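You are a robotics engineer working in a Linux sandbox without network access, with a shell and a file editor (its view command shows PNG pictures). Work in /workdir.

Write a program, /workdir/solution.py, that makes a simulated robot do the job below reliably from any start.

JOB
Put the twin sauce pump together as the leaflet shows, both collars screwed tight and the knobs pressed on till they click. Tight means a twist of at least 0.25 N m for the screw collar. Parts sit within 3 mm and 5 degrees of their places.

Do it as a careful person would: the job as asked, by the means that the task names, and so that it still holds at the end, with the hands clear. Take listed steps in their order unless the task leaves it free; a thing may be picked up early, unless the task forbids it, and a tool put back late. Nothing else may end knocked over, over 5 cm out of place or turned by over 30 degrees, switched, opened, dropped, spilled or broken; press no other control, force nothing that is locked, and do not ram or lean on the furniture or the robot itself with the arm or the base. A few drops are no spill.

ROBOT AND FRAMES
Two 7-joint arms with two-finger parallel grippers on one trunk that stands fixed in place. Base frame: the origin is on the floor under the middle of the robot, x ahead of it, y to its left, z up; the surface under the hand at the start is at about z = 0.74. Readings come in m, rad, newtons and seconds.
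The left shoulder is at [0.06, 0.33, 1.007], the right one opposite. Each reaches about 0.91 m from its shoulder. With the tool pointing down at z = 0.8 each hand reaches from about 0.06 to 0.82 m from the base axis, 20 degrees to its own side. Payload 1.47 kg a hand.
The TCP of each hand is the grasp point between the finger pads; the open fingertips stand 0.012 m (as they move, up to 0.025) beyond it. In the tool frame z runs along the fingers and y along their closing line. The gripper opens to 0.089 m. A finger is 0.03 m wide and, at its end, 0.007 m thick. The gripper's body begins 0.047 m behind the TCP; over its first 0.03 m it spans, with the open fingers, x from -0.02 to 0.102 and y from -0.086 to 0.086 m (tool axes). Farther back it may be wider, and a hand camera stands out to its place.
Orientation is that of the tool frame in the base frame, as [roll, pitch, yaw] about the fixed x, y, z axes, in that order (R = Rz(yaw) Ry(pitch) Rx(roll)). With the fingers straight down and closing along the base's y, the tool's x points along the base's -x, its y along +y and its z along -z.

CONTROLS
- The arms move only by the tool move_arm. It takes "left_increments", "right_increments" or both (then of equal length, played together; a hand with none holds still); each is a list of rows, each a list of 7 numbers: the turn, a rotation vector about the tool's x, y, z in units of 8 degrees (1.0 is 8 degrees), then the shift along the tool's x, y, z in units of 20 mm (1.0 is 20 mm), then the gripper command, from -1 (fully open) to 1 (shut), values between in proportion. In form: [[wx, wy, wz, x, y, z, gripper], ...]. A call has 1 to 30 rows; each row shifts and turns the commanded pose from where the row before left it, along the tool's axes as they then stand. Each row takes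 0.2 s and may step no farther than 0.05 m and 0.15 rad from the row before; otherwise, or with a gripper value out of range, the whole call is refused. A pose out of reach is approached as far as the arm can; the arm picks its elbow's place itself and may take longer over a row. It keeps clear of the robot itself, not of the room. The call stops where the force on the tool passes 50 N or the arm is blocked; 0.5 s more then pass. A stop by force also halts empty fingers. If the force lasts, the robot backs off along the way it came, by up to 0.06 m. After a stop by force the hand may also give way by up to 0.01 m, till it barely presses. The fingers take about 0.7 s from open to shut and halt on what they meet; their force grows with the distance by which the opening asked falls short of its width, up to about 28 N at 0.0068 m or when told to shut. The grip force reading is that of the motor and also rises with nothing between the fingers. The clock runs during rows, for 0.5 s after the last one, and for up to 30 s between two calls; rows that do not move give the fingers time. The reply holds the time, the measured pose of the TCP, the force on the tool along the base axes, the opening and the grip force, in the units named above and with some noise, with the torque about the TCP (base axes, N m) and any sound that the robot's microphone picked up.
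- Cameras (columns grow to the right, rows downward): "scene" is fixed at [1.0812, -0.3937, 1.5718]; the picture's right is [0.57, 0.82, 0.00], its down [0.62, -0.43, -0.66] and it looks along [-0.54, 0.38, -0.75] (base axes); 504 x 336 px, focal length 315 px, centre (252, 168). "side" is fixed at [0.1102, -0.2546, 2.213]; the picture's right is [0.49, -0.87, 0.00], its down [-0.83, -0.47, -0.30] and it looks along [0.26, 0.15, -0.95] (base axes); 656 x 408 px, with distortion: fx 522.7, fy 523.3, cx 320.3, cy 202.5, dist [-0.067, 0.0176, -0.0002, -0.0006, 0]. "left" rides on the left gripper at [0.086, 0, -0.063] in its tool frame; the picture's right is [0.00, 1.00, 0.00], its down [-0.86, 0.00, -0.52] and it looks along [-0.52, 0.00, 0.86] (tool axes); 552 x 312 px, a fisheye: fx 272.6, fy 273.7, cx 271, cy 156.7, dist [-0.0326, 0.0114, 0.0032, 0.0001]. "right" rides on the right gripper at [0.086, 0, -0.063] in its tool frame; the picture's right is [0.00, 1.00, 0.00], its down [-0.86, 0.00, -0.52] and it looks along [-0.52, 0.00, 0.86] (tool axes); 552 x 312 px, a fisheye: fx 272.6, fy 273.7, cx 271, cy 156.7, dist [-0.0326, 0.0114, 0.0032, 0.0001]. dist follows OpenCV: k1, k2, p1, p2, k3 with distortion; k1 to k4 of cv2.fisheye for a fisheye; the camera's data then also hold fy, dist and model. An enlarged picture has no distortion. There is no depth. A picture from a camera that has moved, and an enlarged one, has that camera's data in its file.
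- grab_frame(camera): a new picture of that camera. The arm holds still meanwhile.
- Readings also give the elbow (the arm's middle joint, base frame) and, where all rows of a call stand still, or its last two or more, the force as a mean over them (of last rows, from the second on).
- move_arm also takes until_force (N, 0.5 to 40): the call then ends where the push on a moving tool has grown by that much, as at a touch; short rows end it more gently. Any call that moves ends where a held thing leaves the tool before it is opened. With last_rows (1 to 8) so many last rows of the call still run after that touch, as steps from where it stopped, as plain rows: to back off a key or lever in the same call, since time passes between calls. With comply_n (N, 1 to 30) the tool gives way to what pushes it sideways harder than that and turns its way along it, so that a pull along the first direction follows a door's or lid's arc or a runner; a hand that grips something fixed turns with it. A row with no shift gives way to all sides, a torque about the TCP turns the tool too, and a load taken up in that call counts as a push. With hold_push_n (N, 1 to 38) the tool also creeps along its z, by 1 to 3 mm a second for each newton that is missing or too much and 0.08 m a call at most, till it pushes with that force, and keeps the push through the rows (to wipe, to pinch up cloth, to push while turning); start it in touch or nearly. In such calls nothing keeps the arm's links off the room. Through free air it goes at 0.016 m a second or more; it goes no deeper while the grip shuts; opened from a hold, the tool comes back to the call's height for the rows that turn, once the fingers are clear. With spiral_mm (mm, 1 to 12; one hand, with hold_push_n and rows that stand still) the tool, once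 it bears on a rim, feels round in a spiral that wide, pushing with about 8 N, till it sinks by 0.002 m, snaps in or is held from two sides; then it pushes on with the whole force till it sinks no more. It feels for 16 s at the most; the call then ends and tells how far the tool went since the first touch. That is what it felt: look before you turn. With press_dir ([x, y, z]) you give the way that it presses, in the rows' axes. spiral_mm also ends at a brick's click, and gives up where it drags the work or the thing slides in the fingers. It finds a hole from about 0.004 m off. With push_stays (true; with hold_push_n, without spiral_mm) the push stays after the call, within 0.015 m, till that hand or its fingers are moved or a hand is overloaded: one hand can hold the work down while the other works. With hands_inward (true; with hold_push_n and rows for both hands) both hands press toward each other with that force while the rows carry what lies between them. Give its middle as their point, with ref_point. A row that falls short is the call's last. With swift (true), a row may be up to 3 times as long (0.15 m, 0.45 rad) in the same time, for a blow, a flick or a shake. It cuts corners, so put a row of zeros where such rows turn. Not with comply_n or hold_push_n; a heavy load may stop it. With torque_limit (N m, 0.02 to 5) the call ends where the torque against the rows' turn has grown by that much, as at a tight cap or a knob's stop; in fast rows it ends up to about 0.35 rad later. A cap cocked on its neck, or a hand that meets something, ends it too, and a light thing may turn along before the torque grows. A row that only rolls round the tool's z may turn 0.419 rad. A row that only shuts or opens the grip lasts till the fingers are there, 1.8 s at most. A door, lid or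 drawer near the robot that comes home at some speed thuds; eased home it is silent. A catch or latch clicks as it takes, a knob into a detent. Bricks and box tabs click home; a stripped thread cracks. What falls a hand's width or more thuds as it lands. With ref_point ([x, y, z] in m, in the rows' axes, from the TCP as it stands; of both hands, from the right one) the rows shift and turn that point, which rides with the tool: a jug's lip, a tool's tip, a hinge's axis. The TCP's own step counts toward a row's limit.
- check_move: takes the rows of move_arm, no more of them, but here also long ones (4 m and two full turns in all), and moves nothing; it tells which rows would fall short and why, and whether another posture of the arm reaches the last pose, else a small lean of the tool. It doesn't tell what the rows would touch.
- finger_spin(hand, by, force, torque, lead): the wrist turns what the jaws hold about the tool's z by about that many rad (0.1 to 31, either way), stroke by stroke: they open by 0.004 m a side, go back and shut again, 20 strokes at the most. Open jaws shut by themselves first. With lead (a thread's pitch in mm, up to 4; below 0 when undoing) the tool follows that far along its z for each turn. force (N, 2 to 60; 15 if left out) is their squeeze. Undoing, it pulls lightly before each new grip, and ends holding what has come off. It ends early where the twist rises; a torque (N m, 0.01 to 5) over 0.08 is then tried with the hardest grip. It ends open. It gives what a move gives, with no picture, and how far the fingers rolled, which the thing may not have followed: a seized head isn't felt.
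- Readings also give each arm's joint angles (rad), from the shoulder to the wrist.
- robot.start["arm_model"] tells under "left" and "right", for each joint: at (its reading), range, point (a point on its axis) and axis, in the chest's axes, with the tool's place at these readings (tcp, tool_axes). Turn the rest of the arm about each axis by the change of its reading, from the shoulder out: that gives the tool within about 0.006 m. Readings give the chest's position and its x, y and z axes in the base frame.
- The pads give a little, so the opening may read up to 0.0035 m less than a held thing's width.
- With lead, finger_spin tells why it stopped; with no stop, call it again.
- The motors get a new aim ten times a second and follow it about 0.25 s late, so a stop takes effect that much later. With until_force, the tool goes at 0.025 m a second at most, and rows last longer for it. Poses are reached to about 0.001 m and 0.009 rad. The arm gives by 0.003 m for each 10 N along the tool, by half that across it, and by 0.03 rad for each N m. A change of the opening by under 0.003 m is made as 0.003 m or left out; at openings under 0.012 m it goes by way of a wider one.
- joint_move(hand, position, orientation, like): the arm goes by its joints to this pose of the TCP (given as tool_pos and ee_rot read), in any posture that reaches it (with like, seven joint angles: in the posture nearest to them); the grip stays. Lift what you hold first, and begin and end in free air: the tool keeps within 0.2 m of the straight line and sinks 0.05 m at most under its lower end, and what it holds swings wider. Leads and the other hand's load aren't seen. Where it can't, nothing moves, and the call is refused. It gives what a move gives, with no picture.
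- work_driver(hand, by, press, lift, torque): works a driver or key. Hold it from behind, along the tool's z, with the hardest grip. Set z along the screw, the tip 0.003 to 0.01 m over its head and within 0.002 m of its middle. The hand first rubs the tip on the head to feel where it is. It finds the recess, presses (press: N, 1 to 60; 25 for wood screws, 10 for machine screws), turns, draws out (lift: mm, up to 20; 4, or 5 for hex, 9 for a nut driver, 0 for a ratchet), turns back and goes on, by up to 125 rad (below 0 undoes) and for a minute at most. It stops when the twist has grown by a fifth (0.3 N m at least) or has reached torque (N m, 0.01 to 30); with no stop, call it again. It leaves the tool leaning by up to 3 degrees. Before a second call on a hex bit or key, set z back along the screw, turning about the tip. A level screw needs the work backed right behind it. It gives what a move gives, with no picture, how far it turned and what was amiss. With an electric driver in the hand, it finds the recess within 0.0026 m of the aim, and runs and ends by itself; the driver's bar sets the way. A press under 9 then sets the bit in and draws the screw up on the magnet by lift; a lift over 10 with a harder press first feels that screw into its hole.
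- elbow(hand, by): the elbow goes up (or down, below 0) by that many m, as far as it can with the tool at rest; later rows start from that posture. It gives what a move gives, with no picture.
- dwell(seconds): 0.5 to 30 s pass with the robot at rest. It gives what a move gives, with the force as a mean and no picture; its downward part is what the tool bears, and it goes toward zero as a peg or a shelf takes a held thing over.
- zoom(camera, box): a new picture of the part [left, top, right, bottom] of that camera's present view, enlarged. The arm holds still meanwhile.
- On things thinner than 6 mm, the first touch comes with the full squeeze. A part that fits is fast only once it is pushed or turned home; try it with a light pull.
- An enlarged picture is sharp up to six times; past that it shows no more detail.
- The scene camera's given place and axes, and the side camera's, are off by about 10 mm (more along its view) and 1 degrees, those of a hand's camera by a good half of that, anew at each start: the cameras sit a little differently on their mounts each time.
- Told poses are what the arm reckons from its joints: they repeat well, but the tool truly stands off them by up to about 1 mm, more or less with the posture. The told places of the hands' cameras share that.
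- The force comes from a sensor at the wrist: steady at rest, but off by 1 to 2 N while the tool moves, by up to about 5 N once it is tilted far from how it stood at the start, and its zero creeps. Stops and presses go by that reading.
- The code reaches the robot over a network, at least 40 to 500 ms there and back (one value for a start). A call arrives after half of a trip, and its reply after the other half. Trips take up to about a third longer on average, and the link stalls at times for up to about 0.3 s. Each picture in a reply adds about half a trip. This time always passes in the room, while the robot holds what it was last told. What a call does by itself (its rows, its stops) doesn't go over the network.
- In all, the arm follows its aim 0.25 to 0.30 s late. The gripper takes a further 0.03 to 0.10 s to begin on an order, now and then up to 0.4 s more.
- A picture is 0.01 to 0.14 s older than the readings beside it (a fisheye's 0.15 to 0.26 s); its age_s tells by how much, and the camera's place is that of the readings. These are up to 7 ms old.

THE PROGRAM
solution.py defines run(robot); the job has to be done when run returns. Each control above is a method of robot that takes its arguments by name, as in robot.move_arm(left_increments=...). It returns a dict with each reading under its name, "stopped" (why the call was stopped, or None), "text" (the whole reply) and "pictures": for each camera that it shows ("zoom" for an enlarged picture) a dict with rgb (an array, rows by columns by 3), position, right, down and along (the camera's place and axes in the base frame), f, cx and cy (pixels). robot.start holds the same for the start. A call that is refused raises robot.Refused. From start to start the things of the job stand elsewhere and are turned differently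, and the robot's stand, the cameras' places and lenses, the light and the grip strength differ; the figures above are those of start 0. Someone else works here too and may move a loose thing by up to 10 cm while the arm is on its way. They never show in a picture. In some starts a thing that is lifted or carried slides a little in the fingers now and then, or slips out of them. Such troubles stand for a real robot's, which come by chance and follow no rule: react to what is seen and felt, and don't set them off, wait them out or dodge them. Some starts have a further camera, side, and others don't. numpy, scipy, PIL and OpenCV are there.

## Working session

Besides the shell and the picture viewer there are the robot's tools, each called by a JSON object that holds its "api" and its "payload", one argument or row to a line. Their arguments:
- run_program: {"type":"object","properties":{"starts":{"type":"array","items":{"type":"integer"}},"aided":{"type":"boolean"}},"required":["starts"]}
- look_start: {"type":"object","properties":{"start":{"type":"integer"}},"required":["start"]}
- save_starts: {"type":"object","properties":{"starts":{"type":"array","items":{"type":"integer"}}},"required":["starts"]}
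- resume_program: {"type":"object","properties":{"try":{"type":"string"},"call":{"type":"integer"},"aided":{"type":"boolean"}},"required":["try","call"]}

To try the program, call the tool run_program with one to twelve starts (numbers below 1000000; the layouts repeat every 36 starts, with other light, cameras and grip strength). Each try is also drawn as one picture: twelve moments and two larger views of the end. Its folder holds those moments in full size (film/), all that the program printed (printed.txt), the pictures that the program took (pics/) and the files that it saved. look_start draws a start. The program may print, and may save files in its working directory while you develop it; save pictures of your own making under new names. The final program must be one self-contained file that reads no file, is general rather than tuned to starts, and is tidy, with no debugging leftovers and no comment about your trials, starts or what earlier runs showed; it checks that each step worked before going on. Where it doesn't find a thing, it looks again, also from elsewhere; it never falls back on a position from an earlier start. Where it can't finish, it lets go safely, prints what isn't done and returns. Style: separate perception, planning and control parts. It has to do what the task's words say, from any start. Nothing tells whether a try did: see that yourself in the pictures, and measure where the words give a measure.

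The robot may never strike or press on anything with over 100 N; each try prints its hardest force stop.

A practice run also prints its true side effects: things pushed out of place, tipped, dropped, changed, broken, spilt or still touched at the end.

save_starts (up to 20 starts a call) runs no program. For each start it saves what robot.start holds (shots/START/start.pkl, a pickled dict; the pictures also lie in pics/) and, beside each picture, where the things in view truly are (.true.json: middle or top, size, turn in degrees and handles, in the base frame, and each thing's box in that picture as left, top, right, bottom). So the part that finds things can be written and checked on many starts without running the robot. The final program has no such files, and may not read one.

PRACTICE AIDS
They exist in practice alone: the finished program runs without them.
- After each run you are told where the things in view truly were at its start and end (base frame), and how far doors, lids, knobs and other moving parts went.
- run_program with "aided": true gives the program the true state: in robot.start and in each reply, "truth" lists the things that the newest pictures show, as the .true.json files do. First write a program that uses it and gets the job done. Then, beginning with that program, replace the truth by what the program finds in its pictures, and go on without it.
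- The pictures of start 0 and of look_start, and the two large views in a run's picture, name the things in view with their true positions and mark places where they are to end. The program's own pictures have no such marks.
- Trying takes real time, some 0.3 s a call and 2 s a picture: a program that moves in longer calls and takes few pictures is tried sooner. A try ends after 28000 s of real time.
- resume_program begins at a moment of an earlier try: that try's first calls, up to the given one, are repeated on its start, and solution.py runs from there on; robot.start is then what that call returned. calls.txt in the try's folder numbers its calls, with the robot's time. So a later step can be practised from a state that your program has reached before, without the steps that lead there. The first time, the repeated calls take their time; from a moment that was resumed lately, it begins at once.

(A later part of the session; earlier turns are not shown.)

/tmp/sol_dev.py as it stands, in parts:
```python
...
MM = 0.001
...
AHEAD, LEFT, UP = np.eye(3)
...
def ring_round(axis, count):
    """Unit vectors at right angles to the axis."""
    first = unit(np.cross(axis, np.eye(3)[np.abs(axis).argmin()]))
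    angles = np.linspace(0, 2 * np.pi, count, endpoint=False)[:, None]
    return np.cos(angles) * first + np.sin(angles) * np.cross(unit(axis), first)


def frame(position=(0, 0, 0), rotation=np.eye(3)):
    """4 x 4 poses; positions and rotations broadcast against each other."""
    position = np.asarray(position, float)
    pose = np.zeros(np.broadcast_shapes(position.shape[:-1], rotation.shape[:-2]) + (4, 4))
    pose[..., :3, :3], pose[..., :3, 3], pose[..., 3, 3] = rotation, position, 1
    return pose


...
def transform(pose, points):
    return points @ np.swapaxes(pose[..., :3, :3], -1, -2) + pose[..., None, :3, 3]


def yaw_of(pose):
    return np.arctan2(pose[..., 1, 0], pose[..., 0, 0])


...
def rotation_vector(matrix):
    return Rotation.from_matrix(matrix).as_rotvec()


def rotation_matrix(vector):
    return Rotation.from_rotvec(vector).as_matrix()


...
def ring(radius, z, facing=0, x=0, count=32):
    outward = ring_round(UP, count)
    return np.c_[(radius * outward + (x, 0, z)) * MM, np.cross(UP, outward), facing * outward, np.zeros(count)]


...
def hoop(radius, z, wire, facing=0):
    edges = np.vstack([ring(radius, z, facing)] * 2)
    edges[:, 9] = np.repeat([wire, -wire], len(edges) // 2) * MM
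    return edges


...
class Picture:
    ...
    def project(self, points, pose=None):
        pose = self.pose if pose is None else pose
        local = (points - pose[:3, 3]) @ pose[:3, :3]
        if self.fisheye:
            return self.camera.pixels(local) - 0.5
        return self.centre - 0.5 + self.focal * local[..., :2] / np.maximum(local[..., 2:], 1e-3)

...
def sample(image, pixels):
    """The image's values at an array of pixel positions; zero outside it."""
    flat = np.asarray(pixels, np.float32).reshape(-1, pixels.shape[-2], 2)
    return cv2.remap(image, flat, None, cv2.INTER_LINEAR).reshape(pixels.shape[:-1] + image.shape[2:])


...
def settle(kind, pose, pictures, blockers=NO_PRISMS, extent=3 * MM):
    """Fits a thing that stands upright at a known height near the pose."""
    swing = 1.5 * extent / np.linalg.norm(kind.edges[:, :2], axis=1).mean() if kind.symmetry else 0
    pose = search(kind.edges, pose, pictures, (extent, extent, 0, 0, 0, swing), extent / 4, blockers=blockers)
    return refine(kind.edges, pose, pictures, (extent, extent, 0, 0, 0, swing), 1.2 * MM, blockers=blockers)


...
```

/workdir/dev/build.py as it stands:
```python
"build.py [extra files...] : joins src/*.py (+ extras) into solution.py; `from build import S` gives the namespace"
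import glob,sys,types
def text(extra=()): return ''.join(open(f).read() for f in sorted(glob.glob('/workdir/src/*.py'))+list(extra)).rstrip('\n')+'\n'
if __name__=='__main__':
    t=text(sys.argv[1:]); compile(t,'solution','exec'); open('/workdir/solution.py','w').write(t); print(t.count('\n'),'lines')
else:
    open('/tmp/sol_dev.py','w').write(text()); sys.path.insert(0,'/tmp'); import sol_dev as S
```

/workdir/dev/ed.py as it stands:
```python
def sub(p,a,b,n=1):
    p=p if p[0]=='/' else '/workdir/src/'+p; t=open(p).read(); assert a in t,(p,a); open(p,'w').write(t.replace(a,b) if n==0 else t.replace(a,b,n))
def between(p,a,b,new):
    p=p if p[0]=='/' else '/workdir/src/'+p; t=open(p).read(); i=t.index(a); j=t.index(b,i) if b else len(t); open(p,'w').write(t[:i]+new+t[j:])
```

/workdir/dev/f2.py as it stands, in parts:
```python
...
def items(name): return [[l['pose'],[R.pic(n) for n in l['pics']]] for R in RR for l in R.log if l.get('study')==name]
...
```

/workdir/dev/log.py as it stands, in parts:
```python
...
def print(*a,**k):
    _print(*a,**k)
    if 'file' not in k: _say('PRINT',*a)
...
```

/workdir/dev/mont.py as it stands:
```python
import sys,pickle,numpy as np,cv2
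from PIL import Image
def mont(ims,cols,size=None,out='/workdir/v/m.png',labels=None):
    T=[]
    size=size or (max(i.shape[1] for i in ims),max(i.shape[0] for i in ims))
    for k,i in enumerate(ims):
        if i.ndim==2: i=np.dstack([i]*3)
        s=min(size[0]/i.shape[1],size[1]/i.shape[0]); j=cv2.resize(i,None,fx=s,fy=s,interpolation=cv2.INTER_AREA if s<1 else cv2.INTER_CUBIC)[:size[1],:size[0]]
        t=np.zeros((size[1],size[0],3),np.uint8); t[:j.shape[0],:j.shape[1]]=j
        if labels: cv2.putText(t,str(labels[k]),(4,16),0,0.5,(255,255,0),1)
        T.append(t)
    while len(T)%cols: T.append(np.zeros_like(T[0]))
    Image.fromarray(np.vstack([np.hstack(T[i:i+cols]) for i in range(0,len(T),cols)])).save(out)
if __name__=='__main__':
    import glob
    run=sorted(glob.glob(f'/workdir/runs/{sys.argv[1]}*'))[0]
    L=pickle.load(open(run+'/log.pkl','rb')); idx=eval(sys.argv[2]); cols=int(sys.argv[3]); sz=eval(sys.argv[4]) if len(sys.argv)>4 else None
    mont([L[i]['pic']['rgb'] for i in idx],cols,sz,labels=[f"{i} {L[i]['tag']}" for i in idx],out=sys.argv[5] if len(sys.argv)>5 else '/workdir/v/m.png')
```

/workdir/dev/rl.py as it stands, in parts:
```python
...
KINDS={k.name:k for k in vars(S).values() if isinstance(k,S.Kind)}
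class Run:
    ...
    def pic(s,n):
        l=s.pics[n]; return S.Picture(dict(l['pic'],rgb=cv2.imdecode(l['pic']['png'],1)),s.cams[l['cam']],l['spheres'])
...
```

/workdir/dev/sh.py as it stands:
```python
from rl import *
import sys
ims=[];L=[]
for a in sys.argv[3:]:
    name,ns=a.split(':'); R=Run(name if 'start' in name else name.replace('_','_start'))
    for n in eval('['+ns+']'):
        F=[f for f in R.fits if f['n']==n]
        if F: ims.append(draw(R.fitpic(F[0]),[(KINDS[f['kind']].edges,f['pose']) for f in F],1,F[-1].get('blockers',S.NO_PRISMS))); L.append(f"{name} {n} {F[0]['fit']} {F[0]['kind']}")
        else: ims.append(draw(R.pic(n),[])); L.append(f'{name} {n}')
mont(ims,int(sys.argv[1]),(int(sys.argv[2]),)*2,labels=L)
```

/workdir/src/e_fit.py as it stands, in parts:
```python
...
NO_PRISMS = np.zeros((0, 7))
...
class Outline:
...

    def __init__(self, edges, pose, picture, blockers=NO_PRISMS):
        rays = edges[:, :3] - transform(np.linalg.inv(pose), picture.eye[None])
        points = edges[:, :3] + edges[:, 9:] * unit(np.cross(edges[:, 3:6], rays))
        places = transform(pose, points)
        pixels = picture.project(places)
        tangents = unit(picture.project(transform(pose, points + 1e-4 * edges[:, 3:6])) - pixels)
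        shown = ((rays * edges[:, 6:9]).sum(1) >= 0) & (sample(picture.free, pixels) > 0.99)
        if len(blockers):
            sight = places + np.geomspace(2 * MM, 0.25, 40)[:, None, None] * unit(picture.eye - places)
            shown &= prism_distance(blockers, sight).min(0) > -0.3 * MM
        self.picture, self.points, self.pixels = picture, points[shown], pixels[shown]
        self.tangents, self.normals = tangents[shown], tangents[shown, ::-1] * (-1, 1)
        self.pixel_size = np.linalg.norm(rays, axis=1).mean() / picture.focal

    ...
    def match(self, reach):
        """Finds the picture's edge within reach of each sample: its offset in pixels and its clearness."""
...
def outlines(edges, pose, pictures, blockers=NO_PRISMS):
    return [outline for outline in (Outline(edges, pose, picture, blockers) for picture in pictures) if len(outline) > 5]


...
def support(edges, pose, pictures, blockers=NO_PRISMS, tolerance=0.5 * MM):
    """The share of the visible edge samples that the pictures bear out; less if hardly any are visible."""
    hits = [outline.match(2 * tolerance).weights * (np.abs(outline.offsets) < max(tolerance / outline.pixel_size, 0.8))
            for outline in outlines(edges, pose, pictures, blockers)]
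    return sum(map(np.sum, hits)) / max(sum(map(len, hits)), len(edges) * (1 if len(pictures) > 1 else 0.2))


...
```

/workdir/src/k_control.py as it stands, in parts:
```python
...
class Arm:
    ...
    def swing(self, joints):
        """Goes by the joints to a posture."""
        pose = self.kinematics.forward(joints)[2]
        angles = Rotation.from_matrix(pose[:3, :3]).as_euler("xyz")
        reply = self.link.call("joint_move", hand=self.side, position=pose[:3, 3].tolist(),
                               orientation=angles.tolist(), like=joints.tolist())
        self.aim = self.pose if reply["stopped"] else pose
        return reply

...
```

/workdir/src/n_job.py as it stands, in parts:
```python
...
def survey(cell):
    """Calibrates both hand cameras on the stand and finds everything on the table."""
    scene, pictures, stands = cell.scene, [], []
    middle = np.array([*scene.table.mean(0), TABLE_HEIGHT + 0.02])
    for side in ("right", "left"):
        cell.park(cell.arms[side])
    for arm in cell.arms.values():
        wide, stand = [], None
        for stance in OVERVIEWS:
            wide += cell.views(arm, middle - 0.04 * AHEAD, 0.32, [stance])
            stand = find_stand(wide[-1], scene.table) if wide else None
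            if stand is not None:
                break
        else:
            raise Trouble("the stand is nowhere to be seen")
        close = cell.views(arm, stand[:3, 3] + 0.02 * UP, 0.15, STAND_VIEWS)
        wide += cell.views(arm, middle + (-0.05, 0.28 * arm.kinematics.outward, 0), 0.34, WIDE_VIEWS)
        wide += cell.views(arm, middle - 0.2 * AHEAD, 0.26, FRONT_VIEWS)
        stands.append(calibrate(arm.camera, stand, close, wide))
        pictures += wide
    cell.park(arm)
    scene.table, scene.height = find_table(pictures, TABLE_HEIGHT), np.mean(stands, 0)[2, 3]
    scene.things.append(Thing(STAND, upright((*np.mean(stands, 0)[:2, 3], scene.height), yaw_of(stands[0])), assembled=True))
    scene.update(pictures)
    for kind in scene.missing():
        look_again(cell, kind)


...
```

```bash
cd /workdir/dev; python3 - <<'EOF'
from rl import *
from scipy.spatial.transform import Rotation as Rt
def trace(name,a,b,side):
    R=Run(name); cmd=None
    for n in range(a,b):
        c=R.calls[n]; r=c['reply']
        if c['call']=='zoom': continue
        P=S.frame(r[side+'_tool_pos'],Rt.from_euler('xyz',r[side+'_ee_rot']).as_matrix())
        if c['call']=='move_arm' and cmd is not None:
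            for row in c['args'][side+'_increments']: cmd=cmd@S.frame(np.array(row[3:6])*.02,S.rotation_matrix(np.array(row[:3])*8*S.DEG))
        if cmd is None or r['stopped']: cmd=P
        print(n,c['call'][:5],len(c['args'].get(side+'_increments',[])),'T' if 'torque_limit' in c['args'] else ' ',(P[:3,3]*1000).round(1),'err',((P-cmd)[:3,3]*1000).round(1),np.degrees(S.rotation_vector(P[:3,:3]@cmd[:3,:3].T)).round(1),'yaw %.0f'%np.degrees(S.yaw_of(P)),np.round(r[side+'_ft_force'],1),np.round(r[side+'_ft_torque'],2),r[side+'_opening'],r['clock'])
    return R
R=trace('019_start1',381,400,'right')
print(R.calls[382]['reply']['text'][:600]); print(R.calls[398]['reply']['text'][:400])
trace('019_start1',461,464,'left')
EOF
grep -n "collar" ../runs/019_start2/dev.txt | cut -c1-150; tail -12 ../runs/019_start22/dev.txt | cut -c1-150
```

```text
381 move_ 12   [597.3 -70.6 895.4] err [0. 0. 0.] [0. 0. 0.] yaw 92 [ 0.2 -0.2  1. ] [0.16 0.03 0.02] 0.0491 704.3
382 move_ 30 T [600.  -69.2 894.5] err [ 0.  -0.2  1.3] [-0.1  0.1  0.1] yaw -58 [-0.4  0.5  0.4] [ 0.16 -0.09  0.02] 0.0491 711.0
383 move_ 1   [600.  -69.6 894.1] err [ 0.  -0.6  0.9] [-0.1  0.1  0.2] yaw -58 [ 0.  -0.8  0.3] [0.12 0.   0.  ] 0.0676 712.0
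384 move_ 20   [597.2 -71.1 894.2] err [-0.1 -0.5  1. ] [-0.1  0.2 -0. ] yaw 92 [0.  0.4 0.7] [-0.05  0.01  0.01] 0.0676 716.7
385 move_ 1   [597.7 -71.1 894.6] err [ 0.4 -0.5  1.4] [-0.1  0.2 -0.1] yaw 92 [0.8 0.1 0.1] [0.01 0.04 0.01] 0.0497 718.5
386 move_ 30 T [599.7 -69.6 894.2] err [-0.3 -0.6  2.3] [ 0.1  0.1 -0.2] yaw -58 [-0.6  3.4  0.1] [ 0.23 -0.05  0.04] 0.0497 725.1
387 move_ 1   [599.8 -71.2 894. ] err [-0.2 -2.2  2.1] [-0.4  0.4 -0.2] yaw -58 [-0.1 -0.1  0.5] [ 0.03 -0.01  0.01] 0.0676 726.2
388 move_ 20   [596.5 -73.1 895.1] err [-0.8 -2.5  2.5] [-0.2  0.3 -0.1] yaw 92 [ 0.1 -0.1  0.2] [0.03 0.03 0.01] 0.0676 730.9
389 move_ 1   [597.3 -72.7 895.7] err [-0.  -2.1  3.1] [-0.2  0.2 -0.2] yaw 92 [0.6 0.3 2.8] [-0.06  0.08  0.01] 0.0497 732.4
390 move_ 30 T [599.7 -70.5 895.8] err [-0.3 -1.5  4.4] [ 0.3  0.  -0.3] yaw -58 [-0.3  3.6  1.5] [ 0.22 -0.09  0.05] 0.0497 739.2
391 move_ 1   [599.3 -73.  895. ] err [-0.7 -4.   3.6] [-0.   0.3 -0.5] yaw -58 [ 0.2  0.3 -0.2] [-0.04  0.03  0.01] 0.0676 740.2
392 move_ 20   [596.9 -74.1 896.1] err [-0.4 -3.5  3.5] [-0.2  0.4 -0.1] yaw 92 [ 0.1 -0.5 -0.1] [0.08 0.03 0.02] 0.0676 744.9
393 move_ 1   [597.6 -74.5 896.8] err [ 0.3 -3.9  4.2] [-0.2  0.3 -0.3] yaw 92 [ 1.6 -0.2  2.3] [ 0.02  0.14 -0.01] 0.0491 746.7
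394 move_ 30 T [599.8 -71.5 897.9] err [-0.2 -2.5  6.5] [-0.  -0.2 -0.2] yaw -58 [-0.2  2.6  1.8] [ 0.31 -0.16  0.05] 0.0491 753.3
395 move_ 1   [598.8 -73.2 896.1] err [-1.2 -4.2  4.7] [-0.4  0.1 -0.2] yaw -58 [-0.1 -0.8  0.2] [ 0.12 -0.02  0.01] 0.0684 754.4
396 move_ 20   [596.1 -75.4 897.1] err [-1.2 -4.8  4.5] [-0.4  0.3 -0.3] yaw 92 [ 0.4 -0.6 -0.2] [0.08 0.07 0.  ] 0.0684 759.1
397 move_ 1   [596.8 -75.5 897.9] err [-0.5 -4.9  5.3] [-0.4  0.1 -0.3] yaw 92 [ 1.9 -1.4  2.8] [0.   0.02 0.01] 0.0489 760.6
398 move_ 30 T [597.6 -69.2 899. ] err [0. 0. 0.] [0. 0. 0.] yaw -35 [-0.2  0.1 -0.9] [ 0.01 -0.01  0.  ] 0.0489 766.7
399 dwell 0   [597.8 -69.3 898.9] err [ 0.2 -0.1 -0.1] [0.1 0.1 0.1] yaw -35 [ 0.1  0.1 -1.3] [0.04 0.05 0.01] 0.0489 767.8
clock: 711.0
left_tool_pos: [0.3003, 0.2699, 1.1804]
left_ee_rot: [3.138, -0.002, -0.522]
left_ft_force: [-0.2, 0.4, -0.1]
left_ft_torque: [-0.05, -0.03, 0.01]
left_opening: 0.0296
left_finger_force: 0.0
left_joint angles: [0.244, -0.675, -0.002, 2.0, 0.003, 1.815, -0.279]
left_elbow: [-0.0781, 0.3648, 1.2689]
right_tool_pos: [0.6, -0.0692, 0.8945]
right_ee_rot: [3.135, 0.016, -1.009]
right_ft_force: [-0.4, 0.5, 0.4]
right_ft_torque: [0.16, -0.09, 0.02]
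right_opening: 0.0491
right_finger_force: 28.1
right_joint angles: [0.777, 0.545, -0.422, 1.557, 0.257, 1.105, 1.299]
right_elbow: [0.212, -0.
clock: 766.7
left_tool_pos: [0.3002, 0.27, 1.1804]
left_ee_rot: [3.138, -0.002, -0.522]
left_ft_force: [-0.3, 0.5, -0.1]
left_ft_torque: [-0.09, -0.04, 0.01]
left_opening: 0.0296
left_finger_force: 0.2
left_joint angles: [0.244, -0.675, -0.002, 2.0, 0.003, 1.815, -0.279]
left_elbow: [-0.0781, 0.3648, 1.2689]
right_tool_pos: [0.5976, -0.0692, 0.899]
right_ee_rot: [-3.14, 0.019, -0.607]
right_ft_for
461 move_ 2   [592.2  54.5 963.7] err [0. 0. 0.] [0. 0. 0.] yaw 93 [-0.4  0.5  0.1] [-0.08 -0.06  0.  ] 0.0341 900.6
462 move_ 14   [592.3  53.9 950.9] err [ 0.1 -0.4  1.7] [-0.1 -0.1 -0. ] yaw 93 [-0.5  0.2  1.7] [-0.1  -0.05  0.01] 0.0341 904.1
463 move_ 8   [593.6  53.3 950.4] err [ 1.4 -0.9  9.2] [-0.3 -0.4 -0. ] yaw 93 [-1.7  1.  11.7] [-0.08  0.01 -0.01] 0.0341 906.3
3:[76] update leaflet[782, -28] red tub[707, -250] brown tub[700, 218] rack[399, -231] rack[434, 159] drip tray[434, -30] lid[622, 416] lid[700, -443]
87:[362] PLAN collar left lean 10 cost 0.0/0.0 open 68/68 lift 0.05/0.11 clock 622.0
90:[370] confirm collar True d[1.8, -0.1, 0.0] r[0.0, 0.0, 0.0] sup 0.88 col 0.72
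91:[378] held collar d[1.6, 0.2, -1.7] r[-0.0, 1.0, -0.0] sup 0.93
104:[406] seated collar d[0.7, 0.2, 1.4] r[-1.2, -0.1, 0.0] sup 0.86 col 1.00
105:[406] PLAN collar right lean 10 cost 0.0/0.0 open 68/68 lift 0.05/0.11 clock 726.8
108:[415] confirm collar True d[0.5, 0.7, 0.0] r[0.0, 0.0, 0.0] sup 0.81 col 1.00
109:[423] held collar d[1.4, -0.2, -2.0] r[0.0, 0.8, 0.0] sup 0.92
122:[447] seated collar d[-0.8, 1.3, 0.6] r[-0.9, -0.9, 0.0] sup 0.88 col 0.03
[279] PRINT Trouble: the barrel is not where it was
[279] PLAN spring left lean 20 cost 0.0/0.0 open 39/39 lift 0.11/0.07 clock 543.8
[282] confirm barrel False d[0.0, 0.0, 0.0] r[0.0, 0.0, 0.0] sup 1.00 col 0.03
[282] PRINT Trouble: the barrel is not where it was
[282] PLAN spring left lean 20 cost 0.0/0.0 open 39/39 lift 0.11/0.07 clock 547.7
[285] confirm barrel False d[0.0, 0.0, 0.0] r[0.0, 0.0, 0.0] sup 1.00 col 0.00
[285] PRINT Trouble: the barrel is not where it was
[285] PLAN spring left lean 20 cost 0.0/0.0 open 39/39 lift 0.11/0.07 clock 551.4
[288] confirm barrel False d[0.0, 0.0, 0.0] r[0.0, 0.0, 0.0] sup 1.00 col 0.00
[288] PRINT Trouble: the barrel is not where it was
[288] PRINT Not done: the barrel is not where it was
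[288] END wall 932 cpu 75 clock 555.1
```

```bash
cd /workdir/dev; python3 - <<'EOF'
from rl import *
from scipy.spatial.transform import Rotation as Rt
def trace(R,a,b,side,q):
    cmd=None; out=[]
    for n in range(a,b):
        c=R.calls[n]; r=c['reply']
        if c['call']=='zoom': continue
        P=S.frame(r[side+'_tool_pos'],Rt.from_euler('xyz',r[side+'_ee_rot']).as_matrix())
        if c['call']=='move_arm' and cmd is not None:
            for row in c['args'][side+'_increments']:
                row=np.round(row,q); cmd=cmd@S.frame(np.array(row[3:6])*.02,S.rotation_matrix(np.array(row[:3])*8*S.DEG))
        if cmd is None or r['stopped']: cmd=P
        if r[side+'_opening']>.06: out.append(str(((P-cmd)[:3,3]*1000).round(1).tolist())+str(np.degrees(S.rotation_vector(P[:3,:3]@cmd[:3,:3].T)).round(1).tolist()))
    print(q,' '.join(out[1::2]))
R=Run('019_start1'); R2=Run('019_start2')
for q in (9,3,2):
    trace(R,381,398,'right',q); trace(R,422,439,'left',q)
for a,side in((381,'left'),(426,'right')):
    print([ (n,bool(R2.calls[n]['reply']['stopped'])) for n in range(a-1,a+7)])
    for q in (9,3,2): trace(R2,a,a+17,side,q)
print(np.round(R.calls[386]['args']['right_increments'][3],4),np.round(R.calls[388]['args']['right_increments'][3],4))
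EOF
python3 sh.py 4 380 019_22:282,$(grep "confirm barrel True" ../runs/019_start22/dev.txt | tail -1 | sed 's/\[\([0-9]*\)\].*/\1/') 019_1:202,249,294,317 019_2:447 019_1:443
```

```text
9 [-0.1, -0.5, 1.1][-0.1, 0.2, -0.0] [-0.8, -2.5, 2.5][-0.2, 0.3, -0.1] [-0.4, -3.5, 3.5][-0.2, 0.4, -0.1] [-1.2, -4.8, 4.5][-0.4, 0.3, -0.3]
9 [0.1, 0.7, 1.6][0.0, -0.2, 0.1] [1.3, 2.0, 2.5][0.1, -0.2, -0.2] [2.2, 3.1, 3.8][-0.0, -0.3, -0.1] [3.1, 3.8, 4.9][0.1, -0.6, -0.2]
3 [-0.3, -0.5, 1.0][-0.1, 0.3, -0.0] [-1.2, -2.5, 2.4][-0.3, 0.5, -0.1] [-1.0, -3.5, 3.4][-0.2, 0.7, -0.2] [-2.1, -4.8, 4.3][-0.4, 0.7, -0.4]
3 [0.0, 0.5, 1.5][0.0, -0.2, 0.1] [1.1, 1.6, 2.4][0.2, -0.3, -0.2] [1.9, 2.4, 3.7][0.1, -0.4, -0.2] [2.8, 2.9, 4.8][0.3, -0.7, -0.3]
2 [-1.6, -1.3, -0.2][0.3, 0.3, -1.7] [-3.7, -4.2, 0.1][0.6, 0.6, -3.4] [-4.7, -6.1, -0.0][1.1, 0.8, -5.2] [-6.9, -8.4, -0.2][1.3, 0.8, -7.1]
2 [-0.6, 3.4, 0.3][0.4, -0.0, -1.6] [-0.3, 7.4, 0.1][1.0, 0.1, -3.6] [-0.3, 11.1, 0.1][1.2, 0.1, -5.2] [-0.4, 14.5, -0.1][1.9, 0.0, -6.9]
[(380, False), (381, True), (382, False), (383, True), (384, False), (385, True), (386, False), (387, False)]
9 [0.7, -0.9, -1.1][-0.4, 0.1, 0.3] [2.4, -0.8, -2.8][-0.3, 0.1, 0.1] [3.3, -1.2, -4.9][-0.2, 0.2, 0.1]
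3 [0.9, -0.9, -0.8][-0.4, -0.0, 0.3] [2.7, -0.7, -2.4][-0.4, -0.1, 0.2] [3.8, -1.0, -4.2][-0.2, -0.1, 0.2]
2 [2.8, -2.7, -1.7][-0.7, 0.3, 1.5] [6.6, -4.3, -4.0][-1.0, 0.5, 2.7] [9.6, -6.5, -6.7][-1.1, 0.8, 4.0]
[(425, False), (426, True), (427, False), (428, False), (429, False), (430, False), (431, False), (432, False)]
9 [-1.1, 1.3, 1.0][-0.3, -0.0, -0.1] [-2.9, 2.1, 2.2][-0.4, -0.0, 0.3] [-3.7, 3.8, 3.2][-0.3, 0.4, 0.4] [-4.1, 4.0, 4.2][-0.6, 0.1, 0.5]
3 [-1.0, 1.3, 1.4][-0.3, 0.0, -0.0] [-2.8, 2.0, 3.0][-0.4, 0.1, 0.4] [-3.5, 3.7, 4.3][-0.3, 0.5, 0.5] [-3.8, 3.8, 5.7][-0.6, 0.2, 0.7]
2 [-1.1, 1.3, -0.2][-0.7, -0.1, 1.2] [-3.0, 2.2, -0.2][-1.2, -0.2, 2.9] [-3.8, 4.0, -0.4][-1.4, 0.1, 4.3] [-4.2, 4.2, -0.6][-2.1, -0.4, 5.7]
[ 0.01   -0.0022  0.6249  0.0069 -0.0013  0.002   1.    ] [-1.580e-02  3.500e-03 -9.867e-01 -1.050e-02  3.300e-03  2.000e-04
 -5.281e-01]
```

View /workdir/v/m.png

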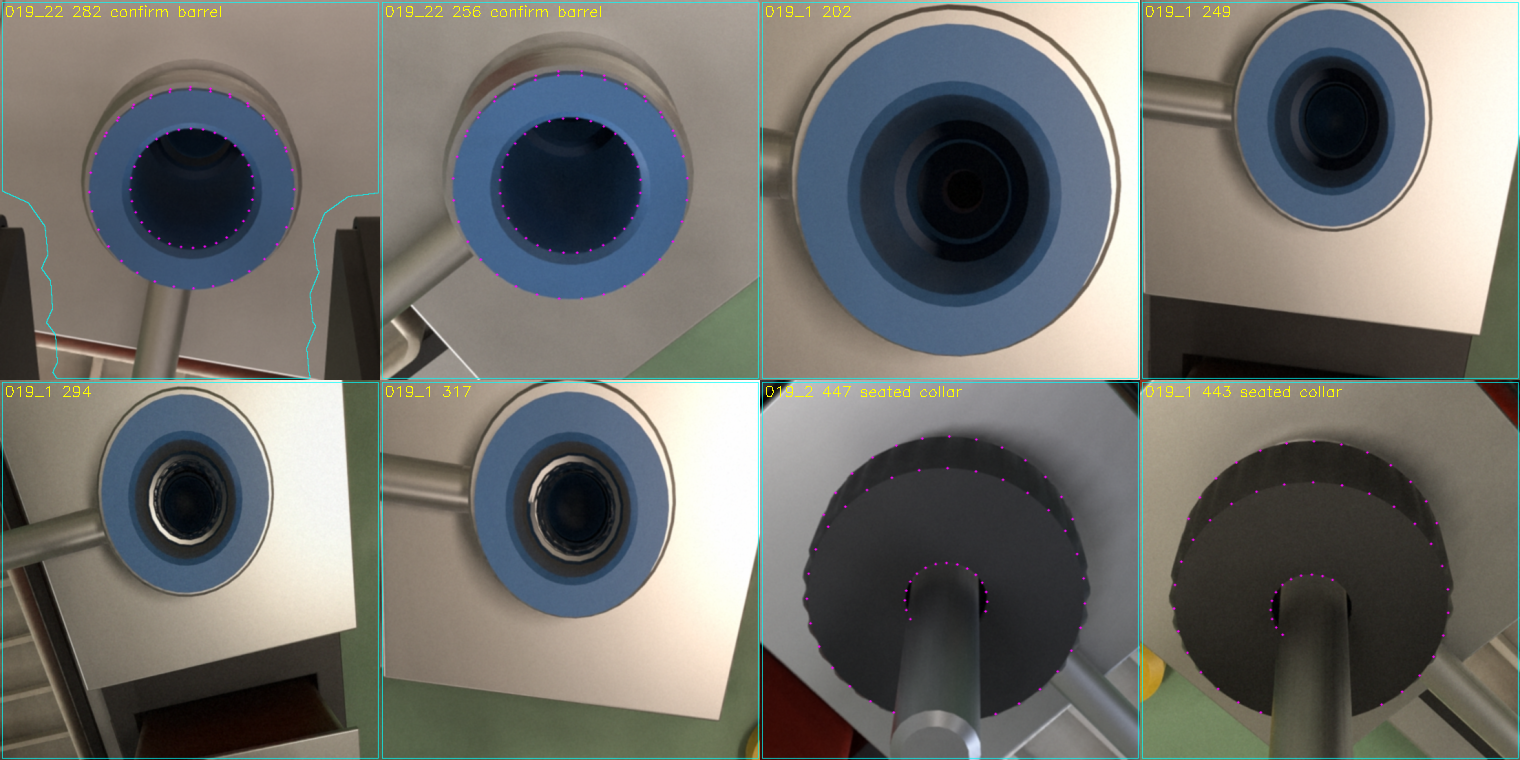

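```bash
cd /workdir/dev; cat > t14.py <<'EOF'
from rl import *
from scipy.spatial.transform import Rotation as Rt
def trace(R,a,b,side,f):
    cmd=None; out=[]
    for n in range(a,b):
        c=R.calls[n]; r=c['reply']
        if c['call']=='zoom': continue
        P=S.frame(r[side+'_tool_pos'],Rt.from_euler('xyz',r[side+'_ee_rot']).as_matrix())
        if c['call']=='move_arm' and cmd is not None:
            for row in c['args'][side+'_increments']: cmd=f(cmd,np.array(row[3:6])*.02,np.array(row[:3])*8*S.DEG,c['args'])
        if cmd is None or r['stopped']: cmd=P
        if r[side+'_opening']>.06: out.append(((P-cmd)[:3,3]*1000))
    return np.round(out[-2:],1).tolist()
R=Run('019_start1'); R2=Run('019_start2')
SEQ=[(R,381,398,'right'),(R,422,439,'left'),(R2,385,402,'left'),(R2,426,443,'right')]
st=lambda c,t,w:c@S.frame(t,S.rotation_matrix(w))
M={'plain':lambda c,t,w,a:st(c,t,w),
'round':lambda c,t,w,a:st(c,np.round(t,4),w),
'round2':lambda c,t,w,a:st(c,np.round(t/.02,2)*.02,w),
'dead':lambda c,t,w,a:st(c,t*(abs(t)>1e-4),w),
'norm.2':lambda c,t,w,a:st(c,t*(np.linalg.norm(t)>2e-4),w),
'noshiftT':lambda c,t,w,a:st(c,t*('torque_limit' not in a),w),
'noshift':lambda c,t,w,a:st(c,t*0,w),
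'after':lambda c,t,w,a:c@S.frame((0,0,0),S.rotation_matrix(w))@S.frame(t),
'base4':lambda c,t,w,a:S.frame(np.round(c[:3,3]+c[:3,:3]@t,4),c[:3,:3]@S.rotation_matrix(w)),
}
for k,f in M.items(): print(k,*[trace(*s,f) for s in SEQ])
for R_,a,b,side in SEQ: print([np.round(np.array(R_.calls[a+i]['args'][side+'_increments'][3][3:6])*20,3).tolist() for i in (5,7)],[(np.array(R_.calls[a+i]['reply'][side+'_tool_pos'])*1000).round(1).tolist() for i in (2,3,6,7,10,11)])
EOF
python3 t14.py
```

```text
plain [[-1.2, -4.2, 4.7], [-1.2, -4.8, 4.5]] [[2.9, 4.0, 4.9], [3.1, 3.8, 4.9]] [[1.1, -1.7, -4.0], [4.1, -2.3, -6.4]] [[-2.8, 2.7, 4.3], [-4.1, 4.0, 4.2]]
round [[0.4, 0.4, -0.2], [0.1, 0.2, -0.5]] [[-0.3, 0.7, 0.1], [-0.6, -0.3, 0.1]] [[-3.3, -0.6, 1.7], [-0.2, -0.4, -0.3]] [[1.2, -0.9, 0.4], [-0.1, 0.0, -0.0]]
round2 [[-7.0, -6.6, 0.1], [-7.0, -8.1, -0.2]] [[-0.3, 14.1, 0.1], [0.4, 14.8, 0.1]] [[8.6, -8.4, -7.1], [12.8, -9.0, -8.9]] [[-4.0, 1.5, -0.5], [-4.2, 4.1, -0.6]]
dead [[-1.4, -4.6, -0.1], [-1.2, -6.2, -0.5]] [[0.2, 12.0, 0.0], [1.1, 12.0, -0.0]] [[6.1, -6.6, -7.9], [9.5, -6.6, -9.9]] [[-3.9, 1.5, -0.6], [-4.1, 4.1, -0.8]]
norm.2 [[9.5, 2.0, -0.2], [9.5, 1.3, -0.5]] [[1.8, 5.9, -0.0], [3.2, 3.8, -0.1]] [[2.0, -3.3, -9.0], [4.0, -2.3, -11.4]] [[-3.9, 1.5, -0.6], [-4.1, 4.1, -0.8]]
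noshiftT [[9.5, 2.1, -1.3], [9.4, 1.5, -1.5]] [[-1.9, 11.5, -1.1], [-1.7, 11.2, -1.1]] [[5.1, -8.1, -10.1], [8.2, -8.7, -12.4]] [[-7.2, -2.5, -1.7], [-8.5, -1.2, -1.8]]
noshift [[1.5, -2.6, 0.7], [-1.2, -4.8, 1.7]] [[1.7, 5.9, 0.9], [3.1, 3.8, 2.1]] [[2.1, -3.3, -8.1], [4.1, -2.3, -9.2]] [[-3.9, 1.4, 0.3], [-4.1, 4.0, 1.4]]
after [[-2.4, -2.2, 4.7], [-2.7, -2.4, 4.5]] [[1.5, 3.1, 4.9], [1.5, 2.7, 4.9]] [[2.3, -0.9, -4.0], [5.5, -1.4, -6.4]] [[-1.8, 1.9, 4.3], [-2.9, 3.0, 4.2]]
base4 [[0.4, -2.6, -0.3], [0.4, -3.2, -0.5]] [[3.4, 3.6, -0.1], [3.5, 3.4, -0.1]] [[-0.7, 0.1, -9.0], [2.1, -0.3, -11.3]] [[-1.2, 4.3, -0.7], [-2.5, 5.6, -0.8]]
[[0.137, -0.027, 0.039], [-0.21, 0.066, 0.004]] [[600.0, -69.6, 894.1], [597.2, -71.1, 894.2], [599.8, -71.2, 894.0], [596.5, -73.1, 895.1], [599.3, -73.0, 895.0], [596.9, -74.1, 896.1]]
[[-0.021, -0.098, 0.042], [0.052, 0.149, -0.001]] [[591.8, 51.5, 893.9], [593.1, 50.1, 894.3], [593.1, 53.4, 893.9], [594.3, 51.4, 894.7], [593.7, 53.7, 894.5], [595.2, 52.5, 896.0]]
[[0.069, 0.038, 0.053], [-0.125, -0.046, -0.02]] [[656.0, 55.7, 896.6], [655.8, 56.0, 894.6], [656.1, 56.2, 893.4], [657.5, 56.1, 892.3], [657.0, 53.9, 891.2], [658.4, 55.7, 890.2]]
[[-0.072, 0.039, 0.03], [0.095, -0.074, 0.016]] [[655.9, -63.9, 895.9], [656.9, -62.2, 895.6], [654.7, -62.3, 895.4], [655.1, -61.4, 896.2], [653.9, -62.3, 895.6], [654.3, -59.7, 897.2]]
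```

```bash
cd /workdir/dev
cat > t15.py <<'EOF'
from rl import *
import sys
ims=[];L=[]
for name in sys.argv[1:]:
    R=Run(name.replace('_','_start'))
    B=[(f['n'],f['pose']) for f in R.fits if f['kind']=='barrel' and f['fit']!='held' and f['pose'][2,3]>.76]
    for n,l in R.pics.items():
        if l['stack'][2:3]==['check'] and R.calls[n-2]['call']=='joint_move':
            p=R.pic(n); pose=min([b for m,b in B if m<n][::-1],key=lambda b:round(np.linalg.norm((b[:3,3]-p.eye)[:2]),2))
            pose=S.settle(S.BARREL,pose,[p])
            g=np.linspace(-.013,.013,190); pts=np.stack(np.meshgrid(g,g,[.047]),-1)[:,:,0]+pose[:3,3]
            im=S.sample(cv2.GaussianBlur(p.rgb,(0,0),1.5),p.project(pts)); ims.append(np.clip(im*5,0,255).astype(np.uint8)); L.append(f'{name} {n}')
mont(ims,6,(190,190),labels=L)
EOF
python3 t15.py 019_1 019_2 019_22
```

```text
(no output)
```

View /workdir/v/m.png

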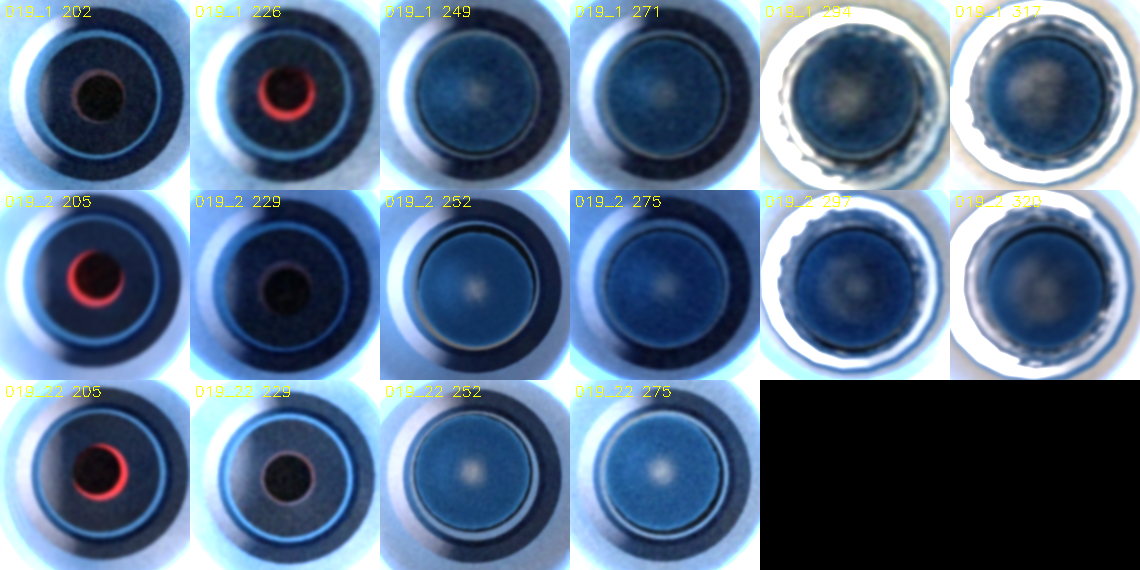

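```bash
cd /workdir/dev; python3 - <<'EOF'
from ed import *
between('e_fit.py','def support(','def calibrate','''def support(edges, pose, pictures, blockers=NO_PRISMS, tolerance=0.5 * MM):
    """The share of the visible edge samples that the pictures bear out; less if hardly any are visible.

    Edges of the worst direction count extra, so that a thing does not pass for one shifted along its length.
    """
    seen = [outline.match(2 * tolerance) for outline in outlines(edges, pose, pictures, blockers)]
    total = 0.0
    for outline in seen:
        hits = outline.weights * (np.abs(outline.offsets) < max(tolerance / outline.pixel_size, 0.8))
        across = (outline.normals @ ring_round(UP, 24)[:12, :2].T) ** 8
        total += len(outline) * np.sqrt(hits.mean() * ((hits @ across + hits.mean()) / (across.sum(0) + 1)).min())
    return total / max(sum(map(len, seen)), len(edges) * (1 if len(pictures) > 1 else 0.2))


''')
EOF
cat > t16.py <<'EOF'
from rl import *
import sys,collections
D=collections.defaultdict(list); rng=np.random.default_rng(0)
for name in sys.argv[1:]:
    R=Run(name.replace('_','_start'))
    for f in R.fits:
        if f['fit']!='confirm': continue
        k=KINDS[f['kind']]; p=R.pic(f['n']); b=f['blockers']; D[k.name,f['assembled']].append(S.support(k.edges,f['pose'],[p],b,.0008))
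        if not f['assembled']:
            for d in ((.03,0,0),(0,.03,0),(-.05,0,0),(0,-.05,0)):
                q=S.settle(k,f['pose']@S.frame(d),[p],b,.006); D[k.name,'false'].append(S.support(k.edges,q,[p],b,.0008))
    B=[(f['n'],f['pose']) for f in R.fits if f['kind']=='barrel' and f['fit']!='held' and f['pose'][2,3]>.76]
    for n,l in R.pics.items():
        if l['stack'][2:3]==['check'] and R.calls[n-2]['call']=='joint_move':
            p=R.pic(n); pose=min([b for m,b in B if m<n][::-1],key=lambda b:round(np.linalg.norm((b[:3,3]-p.eye)[:2]),2)); pose=S.settle(S.BARREL,pose,[p])
            c=lambda r,z:S.sample(p.rgb,p.project(S.transform(pose,S.ring(r,z)[:,:3]))).mean(0)
            print(name,n,'centre/ring',(c(1,48)/c(5.5,48)).round(2),'hoop/flange',(c(9.7,87.2)/c(15.5,108)).round(2),'hoopsup %.2f'%S.support(S.hoop(9.7,87.2,.8),pose,[p]))
for k,v in D.items(): print(k,np.round(sorted(v)[-5:] if k[1]=='false' else sorted(v)[:6],2))
EOF
python3 t16.py 019_1 019_2 019_22 & python3 t8.py "[0,28,9,15,6,21]"; wait
```

```text
019_1 202 centre/ring [0.7  0.48 0.28] hoop/flange [0.21 0.24 0.26] hoopsup 0.30
019_1 226 centre/ring [0.98 0.48 0.37] hoop/flange [0.28 0.28 0.28] hoopsup 0.31
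019_1 249 centre/ring [2.94 1.65 1.25] hoop/flange [0.21 0.21 0.21] hoopsup 0.19
019_1 271 centre/ring [2.74 1.53 1.2 ] hoop/flange [0.17 0.17 0.19] hoopsup 0.26
019_1 294 centre/ring [3.08 1.71 1.19] hoop/flange [0.99 0.78 0.61] hoopsup 0.53
019_1 317 centre/ring [2.55 1.42 1.01] hoop/flange [1.27 0.96 0.72] hoopsup 0.58
019_2 205 centre/ring [1.02 0.28 0.22] hoop/flange [0.26 0.25 0.25] hoopsup 0.17
019_2 229 centre/ring [0.37 0.33 0.27] hoop/flange [0.2  0.2  0.22] hoopsup 0.23
019_2 252 centre/ring [3.8  1.67 1.24] hoop/flange [0.19 0.2  0.22] hoopsup 0.26
019_2 275 centre/ring [4.08 1.88 1.28] hoop/flange [0.19 0.2  0.22] hoopsup 0.28
019_2 297 centre/ring [3.33 1.57 1.05] hoop/flange [1.35 1.01 0.75] hoopsup 0.55
019_2 320 centre/ring [2.66 1.4  0.99] hoop/flange [1.73 1.3  0.95] hoopsup 0.62
019_22 205 centre/ring [0.44 0.24 0.24] hoop/flange [0.32 0.29 0.28] hoopsup 0.32
019_22 229 centre/ring [0.39 0.31 0.26] hoop/flange [0.28 0.28 0.28] hoopsup 0.00
019_22 252 centre/ring [3.86 1.7  1.21] hoop/flange [0.31 0.29 0.28] hoopsup 0.29
019_22 275 centre/ring [3.33 1.66 1.23] hoop/flange [0.24 0.24 0.24] hoopsup 0.03
('stand', True) [0.81 0.83 0.87 0.9  0.9  0.91]
('drip tray', False) [1. 1. 1.]
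('drip tray', 'false') [0.64 0.85 0.92 0.93 0.93]
('red tub', False) [0.61 0.73 0.81]
('red tub', 'false') [0.21 0.28 0.31 0.36 0.47]
('brown tub', False) [0.57 0.76 0.8 ]
('brown tub', 'false') [0.31 0.32 0.37 0.38 0.44]
('red tub', True) [0.64 0.72 0.73]
('lid', False) [0.6  0.65 0.66 0.71 0.72 0.77]
('lid', 'false') [0.21 0.22 0.23 0.28 0.29]
('brown tub', True) [0.39 0.63 0.79]
('lid', True) [0.63 0.69 0.71 0.73 0.74 0.77]
('barrel', False) [0.7  0.71 0.81 0.86 0.86 0.87]
('barrel', 'false') [0.11 0.14 0.16 0.17 0.18]
('barrel', True) [0.86 0.87 0.88 0.89 0.92 0.92]
('ball', False) [0.76 0.93 0.93 0.93 1.   1.  ]
('ball', 'false') [0.3  0.35 0.35 0.36 0.38]
('spring', False) [0.72 0.76 0.87 0.87]
('spring', 'false') [0.14 0.17 0.2  0.22 0.27]
('plunger', False) [0.77 0.81 0.82 0.82]
('plunger', 'false') [0.03 0.04 0.13 0.15 0.26]
('plunger', True) [0.54 0.55 0.6  0.6  0.62 0.64]
('collar', False) [0.74 0.77 0.82 0.88]
('collar', 'false') [0.07 0.09 0.1  0.12 0.27]
('knob', False) [0.77 0.78 0.79 0.79 0.8  0.84]
('knob', 'false') [0.1  0.19 0.2  0.21 0.29]
0 40 stan 74/67|leaf 82/48|red  83|brow 74/28|rack 91 92/52|drip 78/48|lid 88 79/37|barr 89 83|coll 91 84/23|knob 82 88|ball 79 72/43|plun 74 76/45|spri 73 78/39|
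28 43 stan 78/66|leaf 76/54|red  84/24|brow 88/29|rack 94 88/58|drip 79/46|lid 82 78/29|barr 79 85|coll 80 79|knob 83 76|ball 81 80/75|plun 72 73/44|spri 78 68/53|
9 42 stan 93/82|leaf 90/56|red  91/36|brow 81/34|rack 91 97/60|drip 91/60|lid 89 86/40|barr 85 87|coll 91 90/24|knob 84 82|ball 84 76/75|plun 79 80/35|spri 78/48 !!513|
15 42 stan 89/78|leaf 91/56|red  75/15|brow 81/25|rack 88 88/55|drip 83/49|lid 84 76/37|barr 79 85|coll 91 73/26|knob 87 78|ball 75 84/56|plun 72 72/46|spri 62 80/47|
6 46 stan 79/68|leaf 82/57|red  83/34|brow 76|rack 94 78/56|drip 77/45|lid 73 79/33|barr 90 84|coll 93 81/26|knob 79 78|ball 86 87/61|plun 75 73/43|spri 66 68/39|
21 43 stan 85/73|leaf 87/56|red  87/39|brow 75/33|rack 92 86/60|drip 73/52|lid 78 85/27|barr 85 82|coll 91 85/27|knob 83 85|ball 88 76/62|plun 74 60/47|spri 82 63/47|
```

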